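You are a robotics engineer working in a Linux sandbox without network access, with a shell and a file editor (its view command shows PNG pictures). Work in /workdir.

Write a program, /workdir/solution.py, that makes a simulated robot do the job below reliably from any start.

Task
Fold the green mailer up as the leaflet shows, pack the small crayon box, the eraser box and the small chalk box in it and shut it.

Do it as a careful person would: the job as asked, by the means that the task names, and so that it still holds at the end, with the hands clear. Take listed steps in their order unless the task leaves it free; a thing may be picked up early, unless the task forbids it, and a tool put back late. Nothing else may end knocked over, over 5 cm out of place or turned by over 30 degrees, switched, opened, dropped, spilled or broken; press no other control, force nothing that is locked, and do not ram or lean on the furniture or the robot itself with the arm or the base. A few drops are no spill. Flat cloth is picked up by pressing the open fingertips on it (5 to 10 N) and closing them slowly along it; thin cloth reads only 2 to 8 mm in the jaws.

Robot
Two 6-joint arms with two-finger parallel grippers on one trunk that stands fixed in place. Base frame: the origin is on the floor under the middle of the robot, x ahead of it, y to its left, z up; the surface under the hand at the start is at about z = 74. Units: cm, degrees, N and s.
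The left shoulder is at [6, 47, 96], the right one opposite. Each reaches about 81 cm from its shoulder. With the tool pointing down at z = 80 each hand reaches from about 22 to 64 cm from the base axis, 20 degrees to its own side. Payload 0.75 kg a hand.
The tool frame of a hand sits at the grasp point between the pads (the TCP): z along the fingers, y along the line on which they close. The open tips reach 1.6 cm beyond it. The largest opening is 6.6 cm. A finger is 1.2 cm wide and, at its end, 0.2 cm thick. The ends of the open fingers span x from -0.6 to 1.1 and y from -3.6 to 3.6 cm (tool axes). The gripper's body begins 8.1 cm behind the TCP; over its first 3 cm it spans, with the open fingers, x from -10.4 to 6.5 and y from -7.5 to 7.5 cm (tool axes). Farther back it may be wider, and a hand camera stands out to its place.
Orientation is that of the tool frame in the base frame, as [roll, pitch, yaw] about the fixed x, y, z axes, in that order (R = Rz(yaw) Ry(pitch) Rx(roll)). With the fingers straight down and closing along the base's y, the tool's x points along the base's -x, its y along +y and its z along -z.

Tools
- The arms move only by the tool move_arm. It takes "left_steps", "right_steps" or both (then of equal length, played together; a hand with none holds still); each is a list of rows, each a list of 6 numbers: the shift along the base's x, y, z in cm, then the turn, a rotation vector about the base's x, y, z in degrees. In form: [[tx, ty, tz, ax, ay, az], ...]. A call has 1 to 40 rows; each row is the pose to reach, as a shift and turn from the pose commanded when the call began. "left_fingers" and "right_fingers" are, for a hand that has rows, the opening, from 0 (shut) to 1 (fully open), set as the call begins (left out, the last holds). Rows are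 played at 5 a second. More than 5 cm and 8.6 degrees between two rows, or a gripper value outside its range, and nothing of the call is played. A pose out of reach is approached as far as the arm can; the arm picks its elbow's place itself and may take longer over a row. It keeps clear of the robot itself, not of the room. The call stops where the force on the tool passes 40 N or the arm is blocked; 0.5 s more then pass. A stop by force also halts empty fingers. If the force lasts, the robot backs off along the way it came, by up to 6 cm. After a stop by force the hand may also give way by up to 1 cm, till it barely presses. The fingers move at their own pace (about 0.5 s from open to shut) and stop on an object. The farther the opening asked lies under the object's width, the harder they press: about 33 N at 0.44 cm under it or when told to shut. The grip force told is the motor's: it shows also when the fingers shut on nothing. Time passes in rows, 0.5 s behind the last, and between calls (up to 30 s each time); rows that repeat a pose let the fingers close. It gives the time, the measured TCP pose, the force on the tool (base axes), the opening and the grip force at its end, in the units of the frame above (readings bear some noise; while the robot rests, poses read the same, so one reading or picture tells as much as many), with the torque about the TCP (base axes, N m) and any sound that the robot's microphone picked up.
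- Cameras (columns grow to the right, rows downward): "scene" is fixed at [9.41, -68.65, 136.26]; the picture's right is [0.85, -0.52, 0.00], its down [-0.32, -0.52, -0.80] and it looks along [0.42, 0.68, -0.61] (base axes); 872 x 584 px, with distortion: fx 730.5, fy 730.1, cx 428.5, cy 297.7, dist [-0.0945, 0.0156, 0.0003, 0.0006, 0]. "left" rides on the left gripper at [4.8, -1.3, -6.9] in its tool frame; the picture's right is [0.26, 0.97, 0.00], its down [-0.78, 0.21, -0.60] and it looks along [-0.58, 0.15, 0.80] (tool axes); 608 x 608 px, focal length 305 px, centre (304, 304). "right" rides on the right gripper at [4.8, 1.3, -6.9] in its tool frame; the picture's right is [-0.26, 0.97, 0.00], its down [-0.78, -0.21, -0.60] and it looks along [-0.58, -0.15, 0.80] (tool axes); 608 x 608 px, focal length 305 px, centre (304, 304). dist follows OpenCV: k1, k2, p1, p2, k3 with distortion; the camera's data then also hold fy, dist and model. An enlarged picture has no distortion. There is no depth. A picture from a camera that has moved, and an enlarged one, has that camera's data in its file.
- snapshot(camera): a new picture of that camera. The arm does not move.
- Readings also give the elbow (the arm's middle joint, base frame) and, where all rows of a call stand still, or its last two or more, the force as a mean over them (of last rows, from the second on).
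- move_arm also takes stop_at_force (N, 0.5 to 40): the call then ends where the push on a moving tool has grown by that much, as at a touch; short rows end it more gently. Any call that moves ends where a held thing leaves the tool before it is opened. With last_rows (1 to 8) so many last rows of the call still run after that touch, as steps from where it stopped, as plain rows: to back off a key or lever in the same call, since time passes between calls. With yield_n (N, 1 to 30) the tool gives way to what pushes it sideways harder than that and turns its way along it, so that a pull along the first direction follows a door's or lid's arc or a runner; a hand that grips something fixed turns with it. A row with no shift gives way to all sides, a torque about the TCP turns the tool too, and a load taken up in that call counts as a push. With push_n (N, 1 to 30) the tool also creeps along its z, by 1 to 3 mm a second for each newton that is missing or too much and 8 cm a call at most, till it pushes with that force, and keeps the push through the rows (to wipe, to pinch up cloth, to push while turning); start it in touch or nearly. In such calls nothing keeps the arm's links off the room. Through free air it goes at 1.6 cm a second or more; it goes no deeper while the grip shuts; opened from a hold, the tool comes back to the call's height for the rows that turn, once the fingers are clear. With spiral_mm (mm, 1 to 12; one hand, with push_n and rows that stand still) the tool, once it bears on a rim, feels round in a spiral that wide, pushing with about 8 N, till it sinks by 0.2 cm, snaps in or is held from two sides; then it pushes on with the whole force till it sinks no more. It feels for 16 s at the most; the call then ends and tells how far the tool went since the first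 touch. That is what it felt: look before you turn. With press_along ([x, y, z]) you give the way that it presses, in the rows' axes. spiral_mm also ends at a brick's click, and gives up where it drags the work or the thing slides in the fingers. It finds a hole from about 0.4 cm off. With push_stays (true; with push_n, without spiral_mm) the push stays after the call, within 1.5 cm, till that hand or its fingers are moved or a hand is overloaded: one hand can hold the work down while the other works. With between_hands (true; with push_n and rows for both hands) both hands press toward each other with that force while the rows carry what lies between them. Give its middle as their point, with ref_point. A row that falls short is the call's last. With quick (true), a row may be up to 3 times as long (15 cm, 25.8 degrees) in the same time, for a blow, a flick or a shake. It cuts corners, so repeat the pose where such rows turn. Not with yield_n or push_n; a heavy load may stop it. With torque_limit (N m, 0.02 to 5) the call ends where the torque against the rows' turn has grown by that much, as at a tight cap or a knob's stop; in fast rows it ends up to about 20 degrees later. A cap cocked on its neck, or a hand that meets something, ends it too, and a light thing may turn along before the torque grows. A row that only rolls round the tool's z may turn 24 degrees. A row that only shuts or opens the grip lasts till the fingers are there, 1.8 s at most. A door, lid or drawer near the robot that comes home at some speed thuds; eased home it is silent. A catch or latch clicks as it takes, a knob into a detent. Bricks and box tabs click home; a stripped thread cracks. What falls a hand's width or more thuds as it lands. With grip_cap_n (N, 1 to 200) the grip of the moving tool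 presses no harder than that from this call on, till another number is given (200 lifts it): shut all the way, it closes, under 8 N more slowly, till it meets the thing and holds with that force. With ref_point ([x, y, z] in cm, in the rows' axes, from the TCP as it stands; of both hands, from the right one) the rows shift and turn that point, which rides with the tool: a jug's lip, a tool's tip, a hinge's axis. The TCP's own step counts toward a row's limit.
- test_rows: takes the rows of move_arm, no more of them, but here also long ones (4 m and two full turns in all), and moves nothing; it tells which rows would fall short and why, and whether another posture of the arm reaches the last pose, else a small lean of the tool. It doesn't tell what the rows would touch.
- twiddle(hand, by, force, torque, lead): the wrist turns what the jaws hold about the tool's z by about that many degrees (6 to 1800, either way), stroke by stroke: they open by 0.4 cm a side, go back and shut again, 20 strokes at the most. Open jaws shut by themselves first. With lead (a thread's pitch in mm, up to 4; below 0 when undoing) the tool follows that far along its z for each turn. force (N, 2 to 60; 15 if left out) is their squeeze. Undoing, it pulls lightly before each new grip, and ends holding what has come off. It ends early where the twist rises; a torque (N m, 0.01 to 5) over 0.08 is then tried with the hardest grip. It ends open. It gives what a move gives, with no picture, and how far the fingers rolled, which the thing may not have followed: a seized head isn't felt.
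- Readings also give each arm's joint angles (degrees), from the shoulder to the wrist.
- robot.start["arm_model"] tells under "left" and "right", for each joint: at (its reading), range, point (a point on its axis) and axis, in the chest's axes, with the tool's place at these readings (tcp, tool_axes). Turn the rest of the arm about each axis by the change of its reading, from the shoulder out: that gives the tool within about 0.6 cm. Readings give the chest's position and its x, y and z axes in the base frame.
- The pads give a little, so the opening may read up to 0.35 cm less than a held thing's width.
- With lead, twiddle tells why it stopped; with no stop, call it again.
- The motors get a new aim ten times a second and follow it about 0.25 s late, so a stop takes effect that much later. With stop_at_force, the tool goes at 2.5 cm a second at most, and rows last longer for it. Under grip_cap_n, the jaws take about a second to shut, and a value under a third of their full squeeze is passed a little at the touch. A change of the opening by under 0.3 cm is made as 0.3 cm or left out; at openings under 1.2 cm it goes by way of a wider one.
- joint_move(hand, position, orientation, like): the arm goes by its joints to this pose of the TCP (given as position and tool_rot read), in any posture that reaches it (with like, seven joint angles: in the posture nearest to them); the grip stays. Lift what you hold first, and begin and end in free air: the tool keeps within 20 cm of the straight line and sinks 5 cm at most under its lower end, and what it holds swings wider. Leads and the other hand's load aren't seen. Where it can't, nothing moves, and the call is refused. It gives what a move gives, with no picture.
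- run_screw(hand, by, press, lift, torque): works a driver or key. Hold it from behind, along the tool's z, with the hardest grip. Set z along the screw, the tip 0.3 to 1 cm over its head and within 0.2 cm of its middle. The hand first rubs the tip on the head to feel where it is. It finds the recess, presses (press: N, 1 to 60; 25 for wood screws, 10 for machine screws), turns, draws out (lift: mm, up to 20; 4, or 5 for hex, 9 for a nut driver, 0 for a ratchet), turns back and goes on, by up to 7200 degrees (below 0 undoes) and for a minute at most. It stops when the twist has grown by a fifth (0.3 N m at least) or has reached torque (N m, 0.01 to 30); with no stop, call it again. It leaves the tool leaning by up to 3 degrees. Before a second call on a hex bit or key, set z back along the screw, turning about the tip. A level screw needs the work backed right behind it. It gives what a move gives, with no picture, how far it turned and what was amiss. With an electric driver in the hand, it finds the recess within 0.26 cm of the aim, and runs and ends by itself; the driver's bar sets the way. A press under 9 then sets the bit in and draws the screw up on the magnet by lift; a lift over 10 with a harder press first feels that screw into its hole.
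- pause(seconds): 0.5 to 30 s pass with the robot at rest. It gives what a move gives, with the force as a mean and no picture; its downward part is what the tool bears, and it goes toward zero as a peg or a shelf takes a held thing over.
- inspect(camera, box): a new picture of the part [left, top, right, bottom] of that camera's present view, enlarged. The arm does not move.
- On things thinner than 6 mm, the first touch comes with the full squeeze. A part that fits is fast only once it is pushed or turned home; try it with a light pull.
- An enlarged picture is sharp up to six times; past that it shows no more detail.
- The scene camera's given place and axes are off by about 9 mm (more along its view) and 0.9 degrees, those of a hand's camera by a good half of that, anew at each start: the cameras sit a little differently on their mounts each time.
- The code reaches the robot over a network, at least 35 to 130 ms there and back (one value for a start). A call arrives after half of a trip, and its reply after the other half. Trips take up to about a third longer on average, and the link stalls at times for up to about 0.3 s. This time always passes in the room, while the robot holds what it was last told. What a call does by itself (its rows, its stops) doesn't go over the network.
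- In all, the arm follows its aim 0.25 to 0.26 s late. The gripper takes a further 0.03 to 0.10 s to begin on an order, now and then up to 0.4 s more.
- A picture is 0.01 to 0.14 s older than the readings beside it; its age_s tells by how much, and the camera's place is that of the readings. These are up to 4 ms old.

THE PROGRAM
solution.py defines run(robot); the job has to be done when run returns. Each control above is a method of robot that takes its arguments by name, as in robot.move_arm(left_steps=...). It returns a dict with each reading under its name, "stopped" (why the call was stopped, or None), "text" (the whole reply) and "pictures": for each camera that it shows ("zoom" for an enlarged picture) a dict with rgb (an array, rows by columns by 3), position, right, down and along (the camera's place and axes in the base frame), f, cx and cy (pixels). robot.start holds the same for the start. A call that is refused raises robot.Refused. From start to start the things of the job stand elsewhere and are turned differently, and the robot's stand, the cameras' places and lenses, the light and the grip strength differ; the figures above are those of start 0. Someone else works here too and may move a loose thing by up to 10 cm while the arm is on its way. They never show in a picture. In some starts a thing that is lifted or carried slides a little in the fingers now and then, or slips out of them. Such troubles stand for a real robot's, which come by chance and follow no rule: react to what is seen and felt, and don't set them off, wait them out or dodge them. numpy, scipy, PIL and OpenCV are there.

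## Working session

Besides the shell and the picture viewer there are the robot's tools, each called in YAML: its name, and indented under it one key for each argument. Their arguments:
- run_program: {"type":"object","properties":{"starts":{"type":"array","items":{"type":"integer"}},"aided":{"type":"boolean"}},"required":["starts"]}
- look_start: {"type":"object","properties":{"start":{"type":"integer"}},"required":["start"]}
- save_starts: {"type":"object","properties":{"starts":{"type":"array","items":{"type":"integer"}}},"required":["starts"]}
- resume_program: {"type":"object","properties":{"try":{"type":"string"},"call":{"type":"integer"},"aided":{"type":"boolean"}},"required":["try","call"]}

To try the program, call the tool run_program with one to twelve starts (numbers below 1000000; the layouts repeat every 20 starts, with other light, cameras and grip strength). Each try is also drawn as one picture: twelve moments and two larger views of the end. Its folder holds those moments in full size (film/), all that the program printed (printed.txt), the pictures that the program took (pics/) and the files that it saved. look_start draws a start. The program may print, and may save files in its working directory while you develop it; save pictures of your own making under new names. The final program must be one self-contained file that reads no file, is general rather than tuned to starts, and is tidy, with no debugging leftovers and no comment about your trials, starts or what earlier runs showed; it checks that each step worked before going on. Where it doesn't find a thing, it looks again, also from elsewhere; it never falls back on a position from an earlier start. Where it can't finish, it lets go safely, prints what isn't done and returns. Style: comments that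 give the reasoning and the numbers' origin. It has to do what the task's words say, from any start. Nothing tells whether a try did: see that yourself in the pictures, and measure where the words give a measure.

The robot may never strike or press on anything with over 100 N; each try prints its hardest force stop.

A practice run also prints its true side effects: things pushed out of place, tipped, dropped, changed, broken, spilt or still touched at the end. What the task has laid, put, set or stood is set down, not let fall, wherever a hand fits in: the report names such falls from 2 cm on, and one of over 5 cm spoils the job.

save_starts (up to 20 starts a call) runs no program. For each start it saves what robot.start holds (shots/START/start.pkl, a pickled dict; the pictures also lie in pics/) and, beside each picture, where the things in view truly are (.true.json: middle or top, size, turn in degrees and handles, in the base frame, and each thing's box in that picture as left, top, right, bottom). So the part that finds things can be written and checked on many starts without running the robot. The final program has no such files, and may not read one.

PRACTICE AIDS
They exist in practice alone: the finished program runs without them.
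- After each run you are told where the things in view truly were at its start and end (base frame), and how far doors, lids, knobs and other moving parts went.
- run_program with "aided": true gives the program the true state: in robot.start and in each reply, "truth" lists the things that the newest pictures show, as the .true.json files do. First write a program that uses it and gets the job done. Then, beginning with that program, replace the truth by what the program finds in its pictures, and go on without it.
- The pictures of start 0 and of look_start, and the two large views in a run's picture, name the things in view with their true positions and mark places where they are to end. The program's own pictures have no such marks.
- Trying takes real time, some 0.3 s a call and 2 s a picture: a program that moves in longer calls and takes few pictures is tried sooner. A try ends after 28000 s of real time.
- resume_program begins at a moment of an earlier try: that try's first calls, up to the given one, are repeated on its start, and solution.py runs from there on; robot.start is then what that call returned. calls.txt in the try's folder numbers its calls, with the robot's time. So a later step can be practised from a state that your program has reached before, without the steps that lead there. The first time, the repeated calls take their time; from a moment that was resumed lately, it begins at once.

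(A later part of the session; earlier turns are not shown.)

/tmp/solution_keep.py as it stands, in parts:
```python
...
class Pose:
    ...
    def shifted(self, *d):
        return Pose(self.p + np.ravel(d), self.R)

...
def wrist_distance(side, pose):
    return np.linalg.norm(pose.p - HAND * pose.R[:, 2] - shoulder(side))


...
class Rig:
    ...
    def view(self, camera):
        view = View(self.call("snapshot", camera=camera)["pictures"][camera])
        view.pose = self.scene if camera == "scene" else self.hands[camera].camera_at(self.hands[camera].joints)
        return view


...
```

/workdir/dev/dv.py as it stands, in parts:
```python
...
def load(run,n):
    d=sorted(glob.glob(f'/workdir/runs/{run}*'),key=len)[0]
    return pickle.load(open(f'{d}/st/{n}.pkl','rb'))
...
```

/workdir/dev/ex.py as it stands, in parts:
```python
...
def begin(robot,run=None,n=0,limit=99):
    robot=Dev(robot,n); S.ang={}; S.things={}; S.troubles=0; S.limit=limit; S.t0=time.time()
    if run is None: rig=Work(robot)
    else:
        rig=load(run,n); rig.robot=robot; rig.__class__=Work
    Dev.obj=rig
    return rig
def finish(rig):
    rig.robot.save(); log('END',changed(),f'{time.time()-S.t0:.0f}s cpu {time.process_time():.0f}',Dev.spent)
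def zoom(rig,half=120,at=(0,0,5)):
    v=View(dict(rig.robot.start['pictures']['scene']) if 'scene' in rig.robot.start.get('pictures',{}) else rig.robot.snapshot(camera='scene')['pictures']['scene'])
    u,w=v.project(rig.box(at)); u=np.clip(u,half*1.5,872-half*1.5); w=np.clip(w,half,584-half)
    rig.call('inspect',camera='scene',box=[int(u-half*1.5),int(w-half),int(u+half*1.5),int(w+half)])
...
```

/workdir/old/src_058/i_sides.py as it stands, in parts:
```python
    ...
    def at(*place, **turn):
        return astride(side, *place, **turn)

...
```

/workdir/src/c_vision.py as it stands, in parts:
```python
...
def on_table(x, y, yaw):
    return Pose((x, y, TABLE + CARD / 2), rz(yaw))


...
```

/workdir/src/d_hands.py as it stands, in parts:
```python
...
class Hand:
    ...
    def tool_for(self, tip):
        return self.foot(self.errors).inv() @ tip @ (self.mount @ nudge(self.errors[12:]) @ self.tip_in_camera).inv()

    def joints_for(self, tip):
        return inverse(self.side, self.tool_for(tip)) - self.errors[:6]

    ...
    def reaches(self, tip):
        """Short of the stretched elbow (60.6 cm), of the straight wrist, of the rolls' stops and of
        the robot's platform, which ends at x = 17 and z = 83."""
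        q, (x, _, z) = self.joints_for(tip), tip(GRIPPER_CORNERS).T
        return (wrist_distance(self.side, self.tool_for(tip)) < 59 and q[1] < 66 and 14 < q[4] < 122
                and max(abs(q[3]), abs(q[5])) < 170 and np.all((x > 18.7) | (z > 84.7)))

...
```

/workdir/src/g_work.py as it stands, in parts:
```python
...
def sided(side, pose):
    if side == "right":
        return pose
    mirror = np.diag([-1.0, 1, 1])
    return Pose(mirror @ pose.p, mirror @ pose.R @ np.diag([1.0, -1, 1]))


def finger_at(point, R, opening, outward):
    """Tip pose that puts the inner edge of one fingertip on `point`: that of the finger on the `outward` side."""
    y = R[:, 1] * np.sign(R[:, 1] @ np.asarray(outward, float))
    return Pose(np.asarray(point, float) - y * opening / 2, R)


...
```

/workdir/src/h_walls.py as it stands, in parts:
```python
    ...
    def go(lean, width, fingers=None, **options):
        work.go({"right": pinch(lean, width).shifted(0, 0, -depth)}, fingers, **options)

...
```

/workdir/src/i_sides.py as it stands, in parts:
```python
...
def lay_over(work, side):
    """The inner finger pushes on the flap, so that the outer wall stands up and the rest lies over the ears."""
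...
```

```bash
cd /workdir; cat > /tmp/a.py <<'EOF'
import pickle,glob,sys
from ex import *
for n in (330,339,343,351,355,359,365,376,380,391,400,415,424,438,450):
    d=pickle.load(open(f'/workdir/runs/109_start233/looks/{n}.pkl','rb')); t,tr=d['truth']
    print(n,{k:v for k,v in tr.items() if v is not None and k in('front','back','lid','earFL','earBL','outerL','topL','innerL','wingL')},t and (t['centre'],t['yaw'],t.get('tilt')))
EOF
dev/py /tmp/a.py; for r in runs/109_start* runs/104_start*; do echo $r; sed -n '/STEP 6/,/STEP 7/p' $r/log.txt | grep -E "lay_over:1|lay_over:[0-9]+ l|hold:146" | tail -2 | cut -c1-150; done
```

```text
330 {'back': 90.2, 'lid': 2.0, 'topL': 0.2, 'innerL': -0.1} ([32.6, -20.5, 74.1], -93.0, 0)
339 {'back': 88.5, 'lid': 3.4, 'innerL': 1.5, 'wingL': 0.2} ([32.5, -20.5, 74.1], -94.0, 0)
343 {'back': 88.7, 'lid': 2.7, 'innerL': 1.5, 'wingL': 0.2} ([33.9, -10.3, 74.2], -91.0, 0)
351 {'lid': 1.2, 'earFL': 90.0, 'earBL': 85.3, 'outerL': 50.7, 'topL': 49.7, 'innerL': 1.5, 'wingL': 0.2} ([34.0, -10.3, 74.1], -90.0, 0)
355 {'earBL': 85.3, 'outerL': 50.7, 'topL': 49.7, 'innerL': 1.5, 'wingL': 0.2} ([34.0, -10.3, 74.1], -90.0, 0)
359 {'lid': 1.2, 'topL': 49.7, 'innerL': 1.5, 'wingL': 0.2} ([34.0, -10.3, 74.1], -90.0, 0)
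365 {'back': 89.7, 'lid': 2.4, 'innerL': 1.5, 'wingL': 0.2} ([34.5, -10.4, 74.2], -90.0, 0)
376 {'lid': 1.5, 'earFL': 89.5, 'earBL': 86.7, 'outerL': 51.3, 'topL': 54.5, 'innerL': 1.5, 'wingL': 0.2} ([35.1, -10.9, 74.1], -91.0, 0)
380 {'earFL': 89.5, 'outerL': 51.3, 'topL': 54.5, 'innerL': 1.5, 'wingL': 0.2} ([35.1, -10.9, 74.1], -91.0, 0)
391 {'back': 90.5, 'lid': 2.0, 'innerL': 1.5, 'wingL': 0.2} ([35.4, -9.9, 74.2], -91.0, 0)
400 {'lid': 1.4, 'earFL': 90.0, 'topL': 55.5, 'innerL': 1.5, 'wingL': 0.2} ([35.9, -10.1, 74.1], -92.0, 0)
415 {'back': 90.6, 'lid': 1.2, 'innerL': 1.5, 'wingL': 0.2} ([34.6, -10.0, 74.2], -90.0, 0)
424 {'lid': 0.9, 'earFL': 90.0, 'topL': 57.7, 'innerL': 1.5, 'wingL': 0.2} ([35.0, -10.4, 74.1], -91.0, 0)
438 {'back': 90.9, 'lid': 1.1, 'topL': 57.7, 'innerL': 1.5, 'wingL': 0.2} ([35.4, -10.5, 74.3], -91.0, 1)
450 {'front': 89.3, 'back': 90.6, 'lid': 1.3, 'wingL': 0.2} ([35.9, -10.9, 74.1], -91.0, 0)
runs/109_start209
[335] hold:146 r e[-0.2  0.3  0.3] F[ 3. -3.  4.] w0.21 mailer(34.9,-10.0,74.2,-90,0)
[340] lay_over:114 l e[0.1 0.  0.5] F[-1. -1.  6.] w6.57 outerL=81 topL=92 innerL=14
runs/109_start210
[311] hold:146 r e[-0.1  0.2  0.4] F[ 3. -3.  5.] w0.19 mailer(34.2,-9.4,74.2,-90,0)
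[316] lay_over:114 l e[0.1 0.1 0.3] F[-0. -0.  5.] w6.57 outerL=82 topL=92 innerL=14
runs/109_start211
[311] hold:146 r e[-0.   0.4  0.4] F[ 2. -4.  6.] w0.22 mailer(35.1,-10.1,74.2,-90,0)
[316] lay_over:114 l e[0.1 0.1 0.3] F[3. 2. 5.] w6.59 outerL=81 topL=92 innerL=15
runs/109_start223
[311] hold:146 r e[0.  0.3 0.5] F[ 4. -3.  7.] w0.17 mailer(34.4,-9.8,74.2,-90,0)
[316] lay_over:114 l e[ 0.2 -0.   0.5] F[-1. -1.  4.] w6.58 outerL=79 topL=94 innerL=11
runs/109_start225
[299] hold:146 r e[0.2 0.3 0.4] F[ 4. -4.  7.] w0.18 mailer(35.6,-10.1,74.2,-91,0)
[304] lay_over:114 l e[0.2 0.1 0.5] F[-2. -2.  6.] w6.55 outerL=79 topL=92 innerL=13
runs/109_start226
[285] hold:146 r e[-0.1  0.4  0.5] F[ 4. -3.  6.] w0.19 mailer(35.2,-9.5,74.2,-90,0)
[290] lay_over:114 l e[0.  0.  0.3] F[0. 0. 5.] w6.57 outerL=81 topL=92 innerL=14
runs/109_start228
[337] hold:146 r e[0.1 0.1 0.4] F[ 3. -3.  5.] w0.21 mailer(34.9,-10.0,74.2,-91,0)
[342] lay_over:114 l e[0.1 0.1 0.5] F[ 1. -0.  4.] w6.6 outerL=80 topL=94 innerL=11
runs/109_start229
[338] lay_over:112  outerL=48
[339] lay_over:114 l e[0.1 0.  0.5] F[-1. -1.  5.] w6.57 outerL=79 topL=93 innerL=13
runs/109_start230
[294] hold:146 r e[-0.   0.2  0.3] F[ 4. -4.  4.] w0.18 mailer(34.5,-9.5,74.2,-89,0)
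[299] lay_over:114 l e[0.2 0.1 0.2] F[3. 2. 4.] w6.59 outerL=84 topL=94 innerL=12
runs/109_start232
[356] hold:146 r e[-0.1  0.3  0.2] F[ 3. -4.  5.] w0.18 mailer(34.9,-9.5,74.1,-90,0)
[361] lay_over:114 l e[0.3 0.1 0.4] F[-0.  0.  4.] w6.58 outerL=81 topL=94 innerL=11
runs/109_start233
[388] hold:146 r e[0.1 0.8 0.6] F[ 4. -3.  8.] w0.19 mailer(35.4,-9.9,74.2,-91,0)
[412] hold:146 r e[-0.1  0.2  0.3] F[-1.  4. -1.] w0.19 mailer(34.7,-10.0,74.2,-90,0)
runs/109_start239
[372] hold:146 r e[0.  0.2 0.4] F[ 3. -2.  4.] w0.17 mailer(34.5,-9.9,74.2,-91,0)
[377] lay_over:114 l e[0.1 0.1 0.4] F[ 1. -0.  5.] w6.57 outerL=82 topL=90 innerL=18
runs/104_start201
[295] hold:146 r e[-0.   0.2  0.4] F[ 4. -3.  6.] w0.18 mailer(34.8,-10.1,74.2,-91,0)
[300] lay_over:91 l e[0.2 0.1 0.4] F[-0.  0.  5.] w6.57 outerL=82 topL=93 innerL=12
runs/104_start202
[283] hold:146 r e[0.  0.3 0.4] F[ 4. -4.  6.] w0.19 mailer(34.6,-10.1,74.2,-91,0)
[288] lay_over:91 l e[0.2 0.2 0.4] F[-1. -1.  6.] w6.57 outerL=81 topL=92 innerL=15
runs/104_start204
[320] hold:146 r e[-0.1  0.2  0.3] F[ 3. -4.  5.] w0.19 mailer(34.6,-10.1,74.2,-91,0)
[325] lay_over:91 l e[0.1 0.1 0.5] F[0. 0. 4.] w6.59 outerL=80 topL=94 innerL=10
runs/104_start205
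[300] hold:146 r e[-0.1  0.3  0.3] F[ 3. -3.  4.] w0.2 mailer(35.9,-9.6,74.1,-90,0)
[305] lay_over:91 l e[0.1 0.1 0.5] F[-0. -1.  6.] w6.58 outerL=79 topL=91 innerL=15
runs/104_start207
[300] hold:146 r e[0.1 0.3 0.5] F[ 4. -4.  6.] w0.18 mailer(34.4,-9.6,74.2,-91,0)
[305] lay_over:91 l e[0.3 0.  0.3] F[ 0. -0.  6.] w6.56 outerL=81 topL=90 innerL=18
runs/104_start209
[533] hold:146 r e[0.  0.5 0.2] F[0. 4. 1.] w0.21 mailer(33.1,-20.5,74.1,-94,0)
runs/104_start210
runs/104_start211
runs/104_start214
[281] hold:146 r e[0.  0.3 0.4] F[ 3. -3.  6.] w0.21 mailer(34.7,-10.1,74.2,-91,0)
[286] lay_over:91 l e[0.2 0.  0.3] F[ 2. -0.  4.] w6.6 outerL=83 topL=93 innerL=13
runs/104_start216
[295] hold:146 r e[0.1 0.1 0.4] F[ 2. -3.  3.] w0.19 mailer(35.0,-9.8,74.2,-90,0)
[300] lay_over:91 l e[0.2 0.3 0.5] F[1. 0. 4.] w6.61 outerL=82 topL=95 innerL=9
runs/104_start217
[307] hold:146 r e[0.1 0.4 0.4] F[ 4. -3.  7.] w0.19 mailer(35.5,-9.8,74.2,-91,0)
[312] lay_over:91 l e[0.1 0.1 0.6] F[-2. -2.  8.] w6.54 outerL=76 topL=91 innerL=16
runs/104_start218
[282] hold:146 r e[-0.   0.2  0.4] F[ 3. -3.  6.] w0.18 mailer(35.3,-10.4,74.2,-91,0)
[287] lay_over:91 l e[0.2 0.1 0.5] F[-1. -1.  6.] w6.55 outerL=80 topL=92 innerL=15
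```

```bash
cd /workdir; for r in runs/109_start223 runs/104_start216; do echo $r; grep -B7 -A3 "TROUBLE.*held thing left" $r/log.txt | cut -c1-170; done; grep -l "TROUBLE.*held thing left\|slipped out of the fingers" runs/*/log.txt; grep -H "held thing left\|slipped out\|has slid" runs/*/printed.txt | cut -c1-170; grep -n -A14 "^--- 369 " runs/109_start229/texts.txt | cut -c1-300
```

```text
runs/109_start223
[368] pick 3.50 [ 0.22  0.21 -0.01] -0.63 1.00 off [ 0.8  -0.31 -0.05] -1.0
[368] gaps 5.00 5.00
[370] pick 0 [-0.02  0.03 -0.14] 0.11 1.00 off [ 0.84 -0.3  -0.19] -0.9
[372] pick 0 [ 0.01 -0.03 -0.02] 0.15 1.00 off [ 0.81 -0.3  -0.22] -0.8
[374] pick:109 l e[-0.  -0.  -0.1] F[0. 0. 2.] w3.53 
[375] STOPPED stopped in row 5 (left hand): the held thing left the tool; the commanded pose is now the measured one
[375] take:200  chalk(43.0,9.3,75.2,-31,0)
[376] TROUBLE stopped in row 5 (left hand): the held thing left the tool; the commanded pose is now the measured one
[377] open_and_leave:108 r e[-0. -0.  0.] F[-0.  0. -0.] w2.48 
[379] LOOK recover:169 1 214 0.95  moved [0.1 0.1] -0 off [ 0.44 -0.23] -0.4 {'back': (89, 91), 'lid': (3, 1), 'tuck': (0, 0), 'topR': (71, 94), 'innerR': (97, 86)}
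[383] LOOK recover:171 3 735 0.98  moved [ 0.  -0.1] -1 off [ 0.37 -0.23] -0.9 {'earFL': (82, 89), 'topL': (79, 94), 'innerL': (95, 85), 'earFR': (82, 89), 'earBR': (77, 
runs/104_start216
[324] pick 0 [-0.02  0.   -0.02] 0.21 0.99 off [ 0.19 -0.31  0.04] 0.4
[326] pick:109 l e[0. 0. 0.] F[-1. -2.  1.] w4.1 front=90
[327] take:200  eraser(42.0,21.3,80.7,132,2)
[328] STOPPED stopped in row 1 (left hand): the held thing left the tool; the commanded pose is now the measured one
[328] swing_to:28  eraser(42.1,21.5,75.2,131,0)
[330] put_back:174 l e[-0.1  0.1  0.3] F[-2. -3.  7.] w0.0 
[331] put_back:175 l e[-0.1  0.   0. ] F[ 1.  3. -2.] w1.48 
[332] TROUBLE stopped in row 1 (left hand): the held thing left the tool; the commanded pose is now the measured one
[333] open_and_leave:108 r e[ 0. -0.  0.] F[ 1. -1.  1.] w2.51 
[335] LOOK recover:169 1 302 0.98  moved [ 0.1 -0. ] 0 off [ 0.09 -0.4 ] 0.1 {'front': (84, 90), 'back': (88, 90), 'lid': (7, 1), 'tuck': (-1, 0), 'topR': (82, 94), 'inne
[339] LOOK recover:171 3 920 0.98  moved [-0.1 -0.1] 0 off [ 0.02 -0.28] 0.4 {'earFL': (82, 89), 'earBL': (79, 89), 'topL': (77, 94), 'innerL': (95, 85), 'earFR': (75, 89
runs/074_start25/log.txt
runs/086_start59/log.txt
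runs/104_start216/log.txt
runs/109_start223/log.txt
runs/109_start229/log.txt
runs/074_start25/printed.txt:Trouble at 'pack the eraser box': stopped in row 1 (left hand): the held thing left the tool; the commanded pose is now the measured one
runs/081_start62/printed.txt:Trouble at 'pack the crayon box': stopped in row 5 (left hand): the held thing left the tool; the commanded pose is now the measured one
runs/086_start59/printed.txt:Trouble at 'pack the eraser box': stopped in row 5 (left hand): the held thing left the tool; the commanded pose is now the measured one
runs/087_start74/printed.txt:Trouble at 'pack the chalk box': the chalk box has slid in the fingers
runs/088_start85/printed.txt:Trouble at 'pack the eraser box': stopped in row 5 (left hand): the held thing left the tool; the commanded pose is now the measured one
runs/104_start216/printed.txt:Trouble at 'pack the eraser box': stopped in row 1 (left hand): the held thing left the tool; the commanded pose is now the measured one
runs/109_start223/printed.txt:Trouble at 'pack the chalk box': stopped in row 5 (left hand): the held thing left the tool; the commanded pose is now the measured one
runs/109_start229/printed.txt:Trouble at 'pack the eraser box': stopped in row 8 (left hand): the held thing left the tool; the commanded pose is now the measured one
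5424:--- 369 move_arm {}
5425-clock: 678.2
5426-left_position: [31.93, -9.34, 84.52]
5427-left_tool_rot: [-164.5, 34.8, 171.2]
5428-left_force: [-0.5, 2.1, 1.1]
5429-left_wrist_torque: [-0.04, -0.01, -0.03]
5430-left_grip_width: 1.54
5431-left_gripper_force: 0.1
5432-left_joint angles: [72.2, 43.6, 0.0, 72.7, -36.9, 38.2, 82.8]
5433-left_elbow: [13.72, 23.2, 113.59]
5434-right_position: [35.6, -18.02, 84.3]
5435-right_tool_rot: [172.6, -57.8, 82.8]
5436-right_force: [0.1, 0.0, -0.4]
5437-right_wrist_torque: [-0.06, 0.05, -0.07]
5438-right_grip_width: 0.17
```

View /workdir/runs/109_start233/film.png

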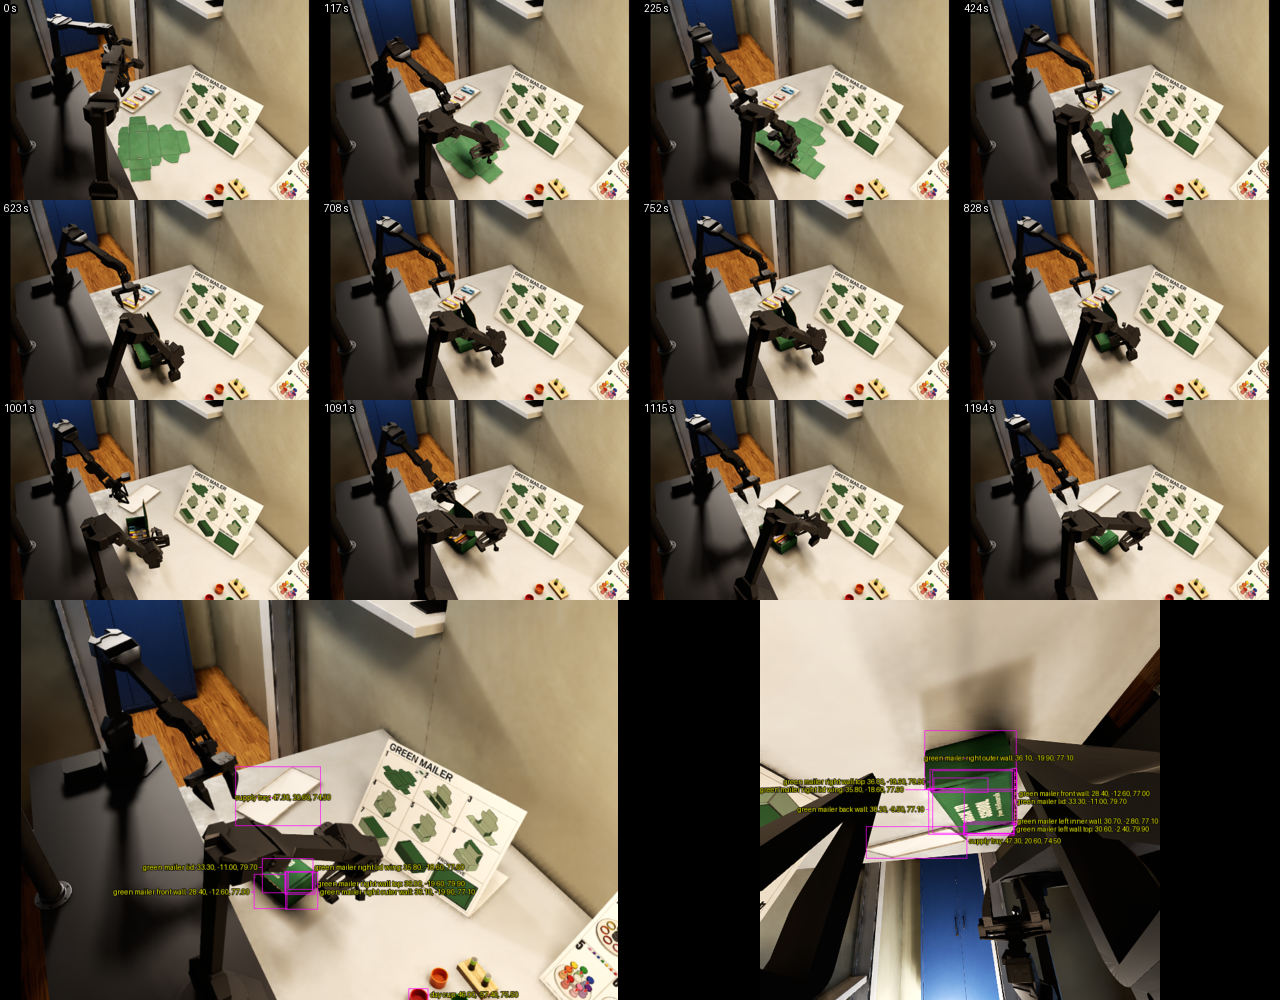

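```bash
cd /workdir; cat > solution.py <<'EOF'
import sys; sys.path.insert(0,'/workdir/dev')
from ex import *
import i_sides
def run(robot):
    work=begin(robot,'109_start233',343,limit=0)
    try:
        work.angles.update(outerL=50,topL=50,innerL=4)
        lay_over(work,"left")
        zoom(work,50,(-8,2,10)); work.view("left"); work.view("right")
        for y in (-0.4,-0.4,-0.4):
            work.go({"left":work.at("left").shifted(0,y,0)},rest=2)
        zoom(work,50,(-8,2,10))
    except SystemExit: pass
    finally: finish(work)
EOF
sed -n '340,348p' runs/109_start233/calls.txt | cut -c1-120
```

```text
340 625.8 s move_arm
341 627.6 s move_arm
342 627.6 s snapshot
343 627.8 s snapshot
344 631.9 s move_arm
345 636.2 s move_arm
346 638.3 s move_arm
347 639.4 s move_arm
348 641.2 s move_arm
```

resume_program:
  try: "109_start233"
  call: 343
  aided: true

```text
start 233: the program ran to its end; ended at 641 s after 11 calls; force stops 0; side effects: kit mailer lid is still touched; kit mailer right dust is still touched; kit mailer left inner is still touched; picture: runs/110_start233/film.png
truly, at the start (base frame, cm): green mailer middle [31.6, -14.7, 74.1], turned -111.0 degrees; small crayon box middle [39.5, 16.8, 75.2], turned 119.0 degrees; green mailer inside top [32.0, -14.9, 74.3], turned -111.0 degrees; eraser box middle [47.3, 20.6, 75.2], turned 119.0 degrees; small chalk box middle [54.5, 24.1, 75.2], turned 119.0 degrees; green mailer left front ear middle [28.2, -1.4, 74.1], turned to -0.0 degrees (shut 90.0, open 0.0); green mailer front wall middle [24.1, -11.9, 74.1], turned to 0.0 degrees (shut 90.0, open 0.0); green mailer left outer wall middle [36.0, -3.3, 74.1], turned to -0.0 degrees (shut 90.0, open 0.0); green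 mailer left inner wall middle [38.2, 2.7, 74.1], turned to -0.0 degrees (shut 90.0, open 0.0); green mailer left wall top middle [37.1, -0.2, 74.1], turned to -0.0 degrees (shut 90.0, open 0.0); supply tray middle [47.3, 20.6, 74.5], turned 116.0 degrees; green mailer left back ear middle [43.0, -7.0, 74.1], turned to 0.0 degrees (shut 90.0, open 0.0); green mailer back wall middle [39.2, -17.6, 74.1], turned to -0.0 degrees (shut 90.0, open 0.0); green mailer right front ear middle [20.2, -22.4, 74.1], turned to -0.0 degrees (shut 90.0, open 0.0); green mailer right outer wall middle [27.3, -26.2, 74.1], turned to -0.0 degrees (shut 90.0, open 0.0); green mailer right wall top middle [26.1, -29.2, 74.1], turned to -0.0 degrees (shut 90.0, open 0.0)
truly, at the end (base frame, cm): green mailer middle [33.9, -10.2, 74.1], turned -90.0 degrees; small crayon box middle [39.5, 16.8, 75.2], turned 119.0 degrees; green mailer inside top [34.3, -10.2, 74.3], turned -90.0 degrees; eraser box middle [47.3, 20.6, 75.2], turned 119.0 degrees; small chalk box middle [54.5, 24.1, 75.2], turned 119.0 degrees; green mailer right lid wing middle [39.0, -20.5, 85.0], turned to 0.0 degrees (shut 90.0, open 0.0); green mailer left wall top middle [33.9, -0.4, 79.9], turned to 94.8 degrees (shut 90.0, open 0.0); green mailer left inner wall middle [33.9, -3.5, 79.7], turned to 8.6 degrees (shut 90.0, open 0.0); green mailer left outer wall middle [33.9, -0.4, 77.0], turned to 81.6 degrees (shut 90.0, open 0.0); green mailer right wall top middle [33.8, -19.2, 79.9], turned to 94.0 degrees (shut 90.0, open 0.0); green mailer right inner wall middle [33.8, -18.8, 77.1], turned to 85.3 degrees (shut 90.0, open 0.0); green mailer right outer wall middle [33.8, -19.5, 77.1], turned to 89.5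 degrees (shut 90.0, open 0.0); green mailer lid middle [39.0, -10.2, 84.9], turned to 2.7 degrees (shut 90.0, open 0.0); green mailer left lid wing middle [39.0, 0.1, 85.0], turned to 0.2 degrees (shut 90.0, open 0.0); green mailer front wall middle [28.6, -10.2, 77.0], turned to 88.5 degrees (shut 90.0, open 0.0); green mailer right front ear middle [30.9, -19.2, 77.0], turned to 89.4 degrees (shut 90.0, open 0.0)
truly, parts that move: green mailer left front ear turns from 90 (shut) to 0 (open) degrees: -0 at the start, -11 to 154.6 on the way, 89.9 at the end; green mailer front wall turns from 90 (shut) to 0 (open) degrees: 0 at the start, 0 to 141.7 on the way, 88.5 at the end; green mailer left outer wall turns from 90 (shut) to 0 (open) degrees: -0 at the start, -0 to 90.4 on the way, 81.6 at the end; green mailer left inner wall turns from 90 (shut) to 0 (open) degrees: -0 at the start, -0.1 to 10.4 on the way, 8.6 at the end; green mailer left wall top turns from 90 (shut) to 0 (open) degrees: -0 at the start, -0 to 95.4 on the way, 94.8 at the end; green mailer left back ear turns from 90 (shut) to 0 (open) degrees: 0 at the start, -1.2 to 133.1 on the way, 88.9 at the end; green mailer back wall turns from 90 (shut) to 0 (open) degrees: -0 at the start, -0.1 to 138.1 on the way, 88.8 at the end; green mailer right front ear turns from 90 (shut) to 0 (open) degrees: -0 at the start, -11 to 149.2 on the way, 89.4 at the end
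```

```bash
cd /workdir; cat runs/110_start233/log.txt | cut -c1-200; ls runs/110_start233/pics | tail -14; cat dev/mont.py | head -20
```

```text
[344] lay_over:112  back=89 lid=3 topL=49 earFR=89 earBR=89 outerR=90 topR=94 innerR=85 mailer(33.9,-10.2,74.2,-90,0) crayon(39.5,16.8,75.2,119,0) eraser(47.3,20.6,75.2,119,0) chalk(54.5,24.1,75.2,119
[345] lay_over:114 l e[0.2 0.2 0.4] F[ 2. -0.  2.] w6.59 earFL=90 earBL=89 outerL=84 topL=95 innerL=8
[350] run:11 l e[0.1 0.3 0.4] F[ 6.  5. -0.] w6.59 front=88
[351] run:11 l e[0.1 0.4 0.4] F[6. 5. 0.] w6.59 
[352] run:11 l e[-0.   0.4  0.5] F[6. 5. 0.] w6.59 
[354] END  32s cpu 1 {'move_arm': array([ 5.  , 23.51]), 'snapshot': array([4.  , 5.46]), 'inspect': array([2.  , 2.84])}
390_left.json
390_left.png
394_scene.json
394_scene.png
395_zoom.json
395_zoom.png
396_left.json
396_left.png
397_right.json
397_right.png
401_scene.json
401_scene.png
402_zoom.json
402_zoom.png
import sys,cv2,numpy as np,glob
def mont(files,out,cols=3,w=600):
    ims=[]
    for f in files:
        i=cv2.imread(f) if isinstance(f,str) else f
        i=cv2.resize(i,(w,int(w*i.shape[0]/i.shape[1])),interpolation=cv2.INTER_AREA)
        if isinstance(f,str): cv2.putText(i,f.split('/')[-1][:-4],(4,16),0,0.55,(0,255,255),2)
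        ims.append(i)
    rows=[]
    for k in range(0,len(ims),cols):
        r=ims[k:k+cols]; h=max(i.shape[0] for i in r)
        r=[cv2.copyMakeBorder(i,0,h-i.shape[0],0,0,0) for i in r]+[np.zeros((h,w,3),np.uint8)]*(cols-len(r))
        rows.append(np.hstack(r))
    cv2.imwrite(out,np.vstack(rows))
if __name__=='__main__':
    cols,w=int(sys.argv[1]),int(sys.argv[2]); mont(sys.argv[3:],'/workdir/pics/m.png',cols,w)
```

```bash
cd /workdir; d=runs/110_start233/pics; python3 dev/mont.py 2 700 $d/395_zoom.png $d/402_zoom.png $d/396_left.png $d/397_right.png; cat > /tmp/a.py <<'EOF'
from ex import *
for n in (343,365,391,415,438):
    w=load('109_start233',n); print(n,{k:round(w.angles[k]) for k in ('outerL','topL','innerL','back','lid','front')},w.box.p,round(w.box.yaw,1))
EOF
dev/py /tmp/a.py; grep -A16 "^--- 34[456] " runs/109_start233/texts.txt | grep -E "^---|left_(pos|tool|force|wrist|joint)"; grep -A16 "^--- 34[45] " runs/110_start233/texts.txt | grep -E "^---|left_(pos|tool|force|wrist|joint)"
```

```text
343 {'outerL': 48, 'topL': 65, 'innerL': 6, 'back': 91, 'lid': 1, 'front': 90} [ 34.58 -10.42  74.14] -90.7
365 {'outerL': 49, 'topL': 53, 'innerL': -5, 'back': 91, 'lid': 2, 'front': 88} [ 35.04 -10.48  74.14] -90.6
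391 {'outerL': 51, 'topL': 48, 'innerL': 7, 'back': 91, 'lid': 3, 'front': 89} [35.94 -9.99 74.14] -91.4
415 {'outerL': 51, 'topL': 39, 'innerL': 20, 'back': 90, 'lid': 2, 'front': 88} [ 35.17 -10.18  74.14] -90.3
438 {'outerL': 52, 'topL': 34, 'innerL': 24, 'back': 91, 'lid': 2, 'front': 88} [ 35.96 -10.68  74.14] -91.0
--- 344 move_arm {'left_fingers': 1.0}
left_position: [30.85, 10.07, 83.59]
left_tool_rot: [175.8, 0.9, 18.2]
left_force: [-2.7, 4.4, 0.4]
left_wrist_torque: [0.04, 0.05, -0.06]
left_joint angles: [55.1, 25.8, 0.0, 98.5, 2.6, 51.9, -108.2]
--- 345 move_arm {}
left_position: [32.46, -0.91, 81.19]
left_tool_rot: [176.7, -1.8, -5.7]
left_force: [0.6, -3.7, 1.3]
left_wrist_torque: [0.01, 0.0, -0.01]
left_joint angles: [61.0, 45.9, 0.0, 66.6, 0.4, 63.7, -125.0]
--- 346 move_arm {'left_fingers': 0.5909090909090909}
left_position: [32.63, -2.4, 81.2]
left_tool_rot: [-178.5, -2.8, -5.1]
left_force: [0.4, -0.5, 3.7]
left_wrist_torque: [0.04, 0.0, 0.06]
left_joint angles: [62.8, 52.0, 0.0, 54.8, -3.3, 73.1, -121.3]
--- 344 move_arm {'left_fingers': 1.0}
left_position: [30.89, 10.86, 83.71]
left_tool_rot: [175.5, 0.9, 18.2]
left_force: [0.7, -0.1, 2.2]
left_wrist_torque: [0.01, 0.07, 0.06]
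left_joint angles: [54.4, 24.6, 0.0, 100.3, 2.8, 51.1, -109.0]
--- 345 move_arm {}
left_position: [32.42, -0.61, 80.4]
left_tool_rot: [177.5, -1.5, -5.4]
left_force: [-0.1, -2.3, 1.6]
left_wrist_torque: [0.0, -0.02, 0.04]
left_joint angles: [60.9, 46.6, 0.0, 66.9, 0.2, 63.6, -124.7]
```

View /workdir/pics/m.png

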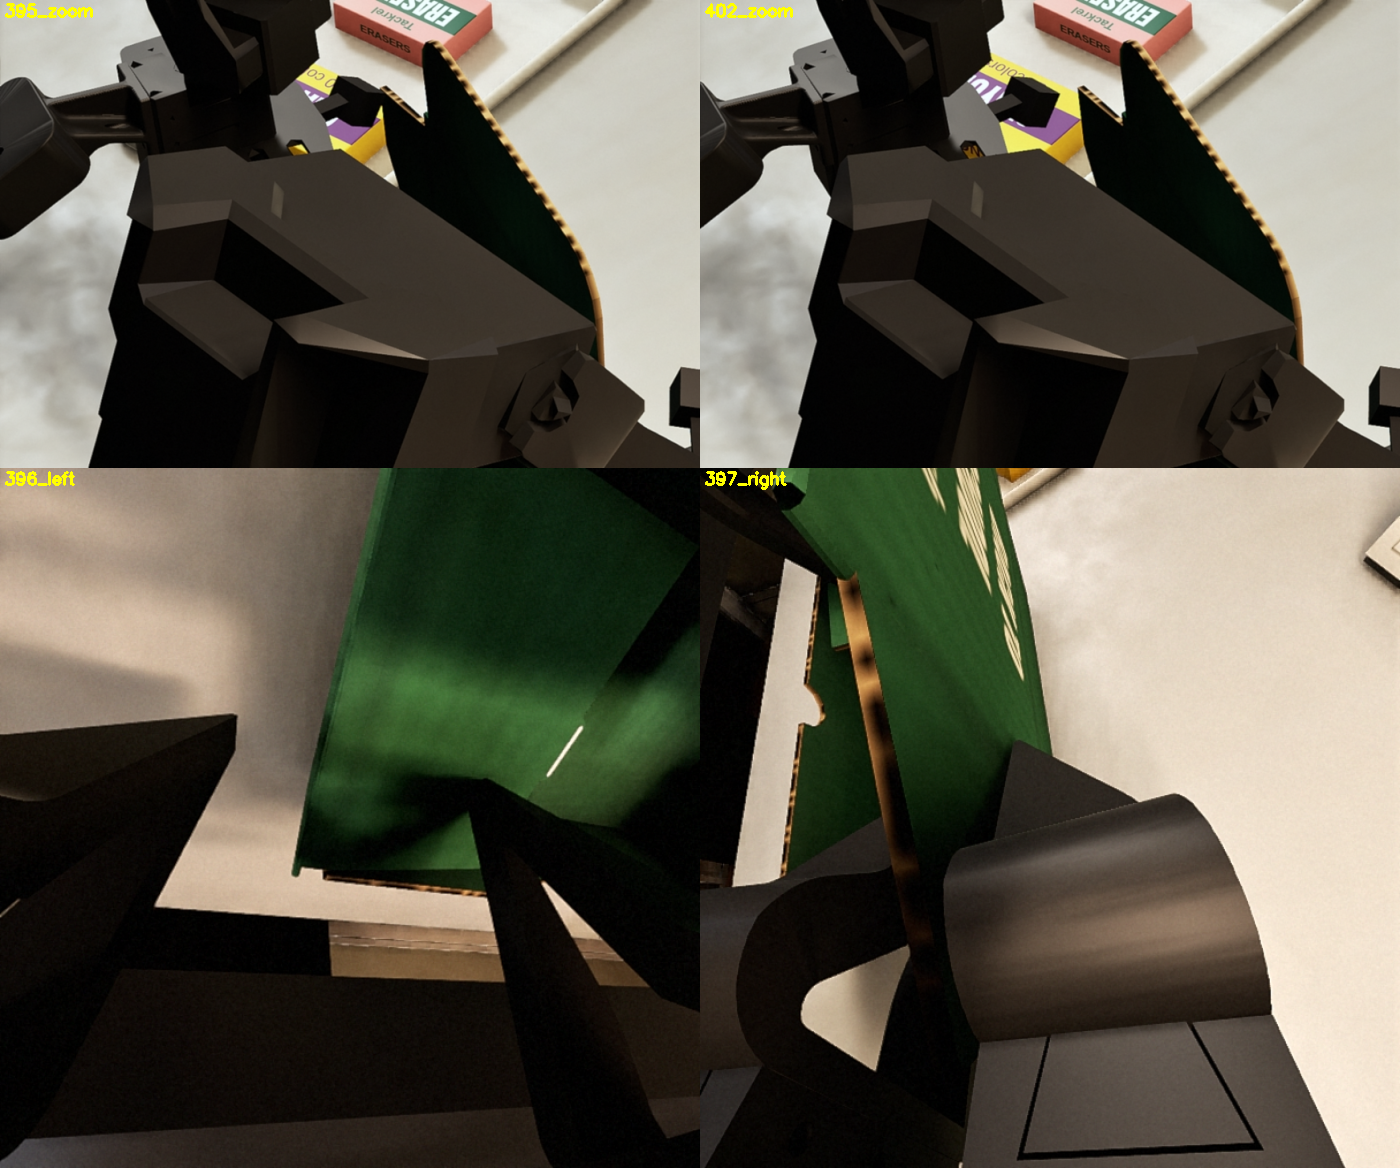

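```bash
cd /workdir; sed -i '/work.angles.update/d' solution.py
```

```text
(no output)
```

resume_program:
  try: "109_start233"
  call: 343
  aided: true

```text
start 233: the program ran to its end; ended at 640 s after 11 calls; force stops 0; side effects: kit mailer lid is still touched; kit mailer right dust is still touched; kit mailer left inner is still touched; picture: runs/111_start233/film.png
truly, at the start (base frame, cm): green mailer middle [31.6, -14.7, 74.1], turned -111.0 degrees; small crayon box middle [39.5, 16.8, 75.2], turned 119.0 degrees; green mailer inside top [32.0, -14.9, 74.3], turned -111.0 degrees; eraser box middle [47.3, 20.6, 75.2], turned 119.0 degrees; small chalk box middle [54.5, 24.1, 75.2], turned 119.0 degrees; green mailer left front ear middle [28.2, -1.4, 74.1], turned to -0.0 degrees (shut 90.0, open 0.0); green mailer front wall middle [24.1, -11.9, 74.1], turned to 0.0 degrees (shut 90.0, open 0.0); green mailer left outer wall middle [36.0, -3.3, 74.1], turned to -0.0 degrees (shut 90.0, open 0.0); green mailer left inner wall middle [38.2, 2.7, 74.1], turned to -0.0 degrees (shut 90.0, open 0.0); green mailer left wall top middle [37.1, -0.2, 74.1], turned to -0.0 degrees (shut 90.0, open 0.0); supply tray middle [47.3, 20.6, 74.5], turned 116.0 degrees; green mailer left back ear middle [43.0, -7.0, 74.1], turned to 0.0 degrees (shut 90.0, open 0.0); green mailer back wall middle [39.2, -17.6, 74.1], turned to -0.0 degrees (shut 90.0, open 0.0); green mailer right front ear middle [20.2, -22.4, 74.1], turned to -0.0 degrees (shut 90.0, open 0.0); green mailer right outer wall middle [27.3, -26.2, 74.1], turned to -0.0 degrees (shut 90.0, open 0.0); green mailer right wall top middle [26.1, -29.2, 74.1], turned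 to -0.0 degrees (shut 90.0, open 0.0)
truly, at the end (base frame, cm): green mailer middle [33.9, -10.2, 74.1], turned -90.0 degrees; small crayon box middle [39.5, 16.8, 75.2], turned 119.0 degrees; green mailer inside top [34.3, -10.2, 74.3], turned -90.0 degrees; eraser box middle [47.3, 20.6, 75.2], turned 119.0 degrees; small chalk box middle [54.5, 24.1, 75.2], turned 119.0 degrees; green mailer right lid wing middle [39.0, -20.5, 85.0], turned to 0.0 degrees (shut 90.0, open 0.0); green mailer left wall top middle [33.9, -0.3, 79.9], turned to 94.7 degrees (shut 90.0, open 0.0); green mailer left inner wall middle [33.9, -3.5, 79.7], turned to 8.6 degrees (shut 90.0, open 0.0); green mailer left outer wall middle [33.9, -0.4, 77.0], turned to 81.4 degrees (shut 90.0, open 0.0); green mailer right wall top middle [33.8, -19.2, 79.9], turned to 94.0 degrees (shut 90.0, open 0.0); green mailer right inner wall middle [33.8, -18.8, 77.1], turned to 85.3 degrees (shut 90.0, open 0.0); green mailer right outer wall middle [33.8, -19.5, 77.1], turned to 89.5 degrees (shut 90.0, open 0.0); green mailer lid middle [39.0, -10.2, 84.9], turned to 2.7 degrees (shut 90.0, open 0.0); green mailer left lid wing middle [39.0, 0.1, 85.0], turned to 0.2 degrees (shut 90.0, open 0.0); green mailer front wall middle [28.6, -10.2, 77.0], turned to 88.5 degrees (shut 90.0, open 0.0); green mailer right front ear middle [30.9, -19.2, 77.0], turned to 89.4 degrees (shut 90.0, open 0.0)
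truly, parts that move: green mailer left front ear turns from 90 (shut) to 0 (open) degrees: -0 at the start, -0 to 90 on the way, 90 at the end; green mailer front wall turns from 90 (shut) to 0 (open) degrees: 0 at the start, 0 to 88.5 on the way, 88.5 at the end; green mailer left outer wall turns from 90 (shut) to 0 (open) degrees: -0 at the start, -0 to 87.4 on the way, 81.4 at the end; green mailer left inner wall turns from 90 (shut) to 0 (open) degrees: -0 at the start, -0 to 8.6 on the way, 8.6 at the end; green mailer left wall top turns from 90 (shut) to 0 (open) degrees: -0 at the start, -0 to 94.8 on the way, 94.7 at the end; green mailer left back ear turns from 90 (shut) to 0 (open) degrees: 0 at the start, 0 to 0 on the way, 0 at the end; green mailer back wall turns from 90 (shut) to 0 (open) degrees: -0 at the start, -0 to 88.8 on the way, 88.8 at the end; green mailer right front ear turns from 90 (shut) to 0 (open) degrees: -0 at the start, -0 to 89.4 on the way, 89.4 at the end
```

```bash
cd /workdir; cat runs/111_start233/log.txt | cut -c1-200; d=runs/111_start233/pics; python3 dev/mont.py 2 700 $(ls $d/*zoom.png | tail -2) $(ls $d/*left.png | tail -1)  $(ls $d/*right.png | tail -1)
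```

```text
[344] lay_over:112  back=89 lid=3 outerL=49 topL=49 earFR=89 earBR=89 outerR=90 topR=94 innerR=85 mailer(33.9,-10.2,74.2,-90,0) crayon(39.5,16.8,75.2,119,0) eraser(47.3,20.6,75.2,119,0) chalk(54.5,24.
[345] lay_over:114 l e[0.5 0.3 1.3] F[4. 2. 1.] w6.59 earFL=90 outerL=87 topL=82 innerL=6
[350] run:10 l e[0.2 0.5 0.7] F[5. 3. 0.] w6.59 front=88 outerL=84 topL=92
[351] run:10 l e[0.1 0.5 0.4] F[6. 5. 0.] w6.59 topL=95 innerL=8
[352] run:10 l e[0.  0.5 0.5] F[6. 5. 0.] w6.59 outerL=81
[354] END  32s cpu 1 {'move_arm': array([ 5.  , 24.36]), 'snapshot': array([4.  , 4.31]), 'inspect': array([2.  , 3.01])}
```

View /workdir/pics/m.png

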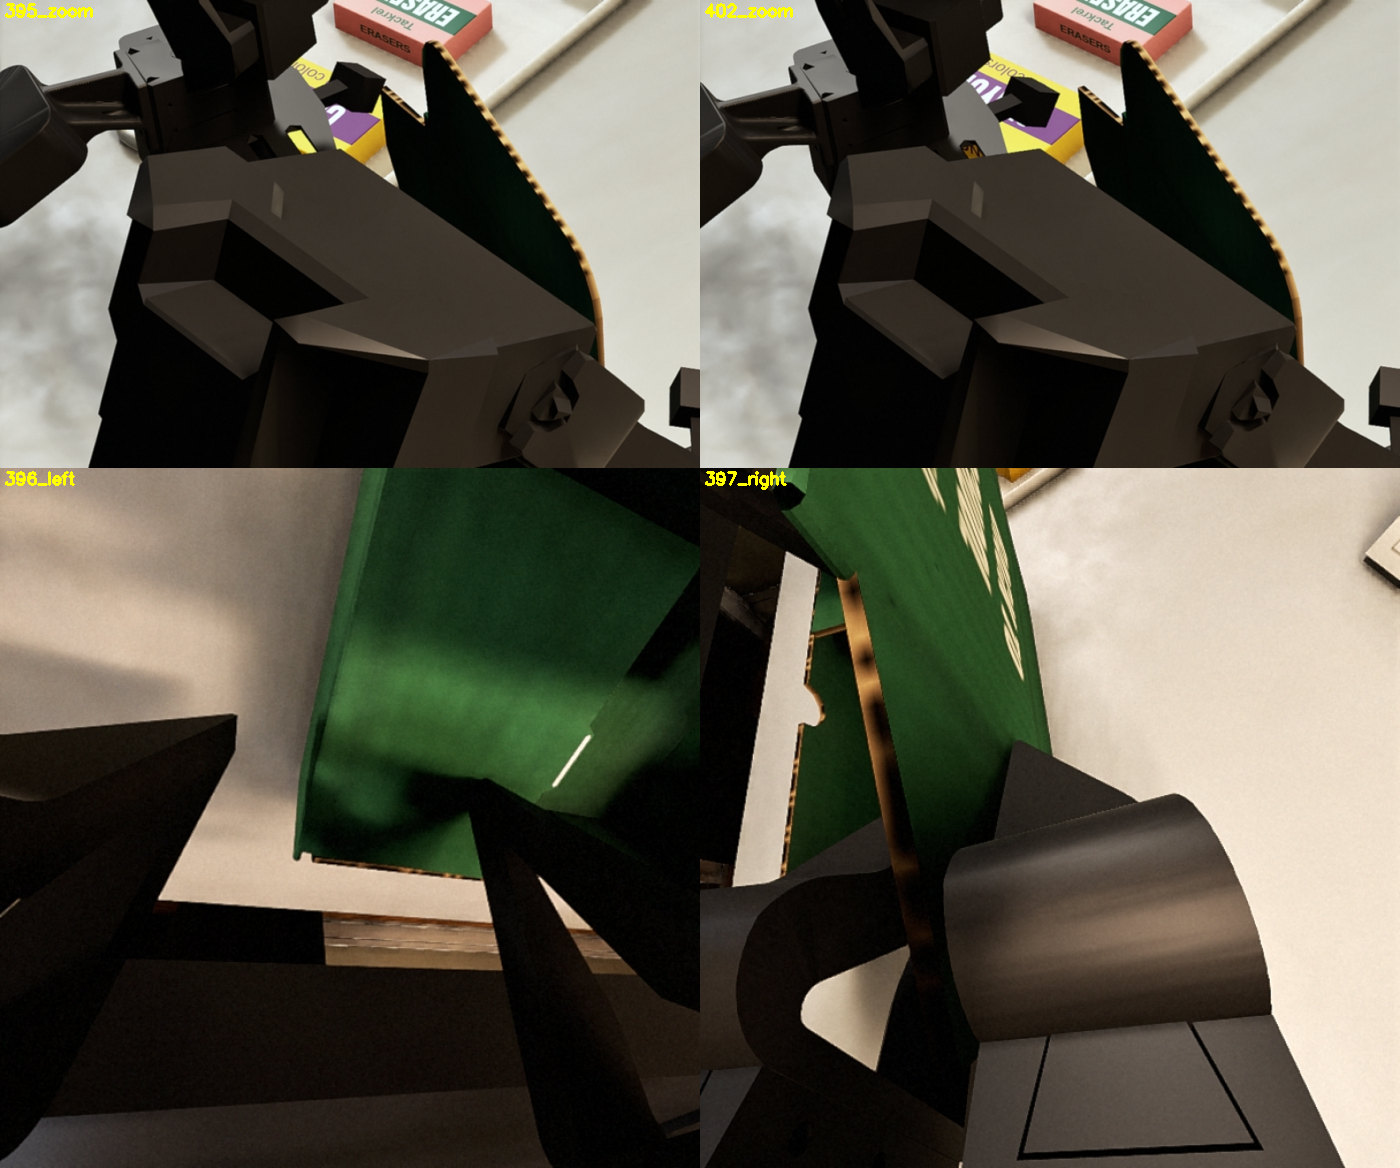

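```bash
cd /workdir; cat > /tmp/a.py <<'EOF'
from ex import *
import i_sides
w=load('109_start233',343)
for tilt in (0,4,6):
  for side,box in (('right',on_table(33,-20.3,-93)),('left',on_table(35,-10,-90)),('left',on_table(36,-11,-92))):
    h=w.hands[side]; Q=[]; ok=[]; cam=[]
    def astride(side, x, z, opening=FULL_OPENING, lean=0, roll=0, finger=-1):
        point = (x, -1.8 - (finger > 0) * roll / 18, z)
        return sided(side, finger_at(point, rx(tilt) @ ry(lean) @ rz(-roll) @ CAM_BACK, opening, (finger, 0, 0)))
    P=[astride(side,17.5,8,lean=8,roll=24),astride(side,15.5,6,lean=8,roll=24),astride(side,12,8.2,lean=8,roll=15),astride(side,9,8,lean=5),astride(side,5.9,4.9,lean=6),
       astride(side,13.7,3.8,lean=20,roll=27,finger=1),astride(side,10.6,4.6,lean=20,roll=27,finger=1),astride(side,9.4,4.6,3.9,14,14,finger=1),
       astride(side,6.1,1.6,3.9),astride(side,6.9,0.9,2.8,-5),astride(side,8.45,0.4,0.85,-6),astride(side,8.45,1,0.85,7),astride(side,8.3,8,0.85),astride(side,15,10,0.85,10,20)]
    for p in P:
        Q.append(h.joints_for(box@p)); ok.append(int(h.reaches(box@p))); cam.append(p(GRIPPER_CORNERS)[:,1].max())
    Q=np.array(Q); print(tilt,side,'min',Q.min(0).round(),'max',Q.max(0).round(),ok,'cam y',np.round(cam,1),'wd',round(max(wrist_distance(side,h.tool_for(box@p)) for p in P),1))
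EOF
dev/py /tmp/a.py
```

```text
0 right min [  11.   -5.  128.  -11.   25. -163.] max [  41.   21.  146.   37.   45. -129.] [1, 1, 1, 1, 1, 1, 1, 1, 1, 1, 1, 1, 1, 1] cam y [2.4 2.4 3.2 4.3 4.3 3.6 3.6 3.8 4.3 4.3 4.3 4.3 4.3 3.8] wd 31.9
0 left min [  54.   25.   49.   -6.   42. -126.] max [  63.   60.  101.   14.   78. -107.] [1, 1, 1, 1, 1, 1, 1, 1, 1, 1, 1, 1, 1, 1] cam y [2.4 2.4 3.2 4.3 4.3 3.6 3.6 3.8 4.3 4.3 4.3 4.3 4.3 3.8] wd 57.4
0 left min [  53.   28.   39.   -6.   45. -129.] max [  62.   64.   96.   14.   83. -109.] [1, 1, 1, 1, 1, 1, 1, 1, 1, 1, 1, 1, 1, 1] cam y [2.4 2.4 3.2 4.3 4.3 3.6 3.6 3.8 4.3 4.3 4.3 4.3 4.3 3.8] wd 58.8
4 right min [  12.   -7.  130.  -17.   20. -166.] max [  43.   20.  149.   40.   42. -122.] [1, 1, 1, 1, 1, 1, 1, 1, 1, 1, 1, 1, 1, 1] cam y [1.8 1.8 2.6 3.6 3.6 3.  3.  3.1 3.6 3.6 3.6 3.6 3.6 3.1] wd 30.8
4 left min [  56.   24.   53.  -10.   38. -123.] max [  64.   58.  103.    9.   75. -103.] [1, 1, 1, 1, 1, 1, 1, 1, 1, 1, 1, 1, 1, 1] cam y [1.8 1.8 2.6 3.6 3.6 3.  3.  3.1 3.6 3.6 3.6 3.6 3.6 3.1] wd 56.7
4 left min [  54.   27.   45.  -10.   41. -126.] max [  64.   62.   99.   10.   78. -107.] [1, 1, 1, 1, 1, 1, 1, 1, 1, 1, 1, 1, 1, 1] cam y [1.8 1.8 2.6 3.6 3.6 3.  3.  3.1 3.6 3.6 3.6 3.6 3.6 3.1] wd 58.0
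6 right min [  12.   -8.  131.  -20.   18. -168.] max [  44.   19.  150.   42.   40. -118.] [1, 1, 1, 1, 1, 1, 1, 1, 1, 1, 1, 1, 1, 1] cam y [1.5 1.5 2.3 3.3 3.3 2.6 2.6 2.8 3.3 3.3 3.3 3.3 3.3 2.8] wd 30.2
6 left min [  56.   23.   54.  -12.   36. -121.] max [  65.   57.  104.    6.   73. -101.] [1, 1, 1, 1, 1, 1, 1, 1, 1, 1, 1, 1, 1, 1] cam y [1.5 1.5 2.3 3.3 3.3 2.6 2.6 2.8 3.3 3.3 3.3 3.3 3.3 2.8] wd 56.4
6 left min [  55.   26.   47.  -12.   39. -124.] max [  64.   61.  100.    7.   76. -105.] [1, 1, 1, 1, 1, 1, 1, 1, 1, 1, 1, 1, 1, 1] cam y [1.5 1.5 2.3 3.3 3.3 2.6 2.6 2.8 3.3 3.3 3.3 3.3 3.3 2.8] wd 57.7
```

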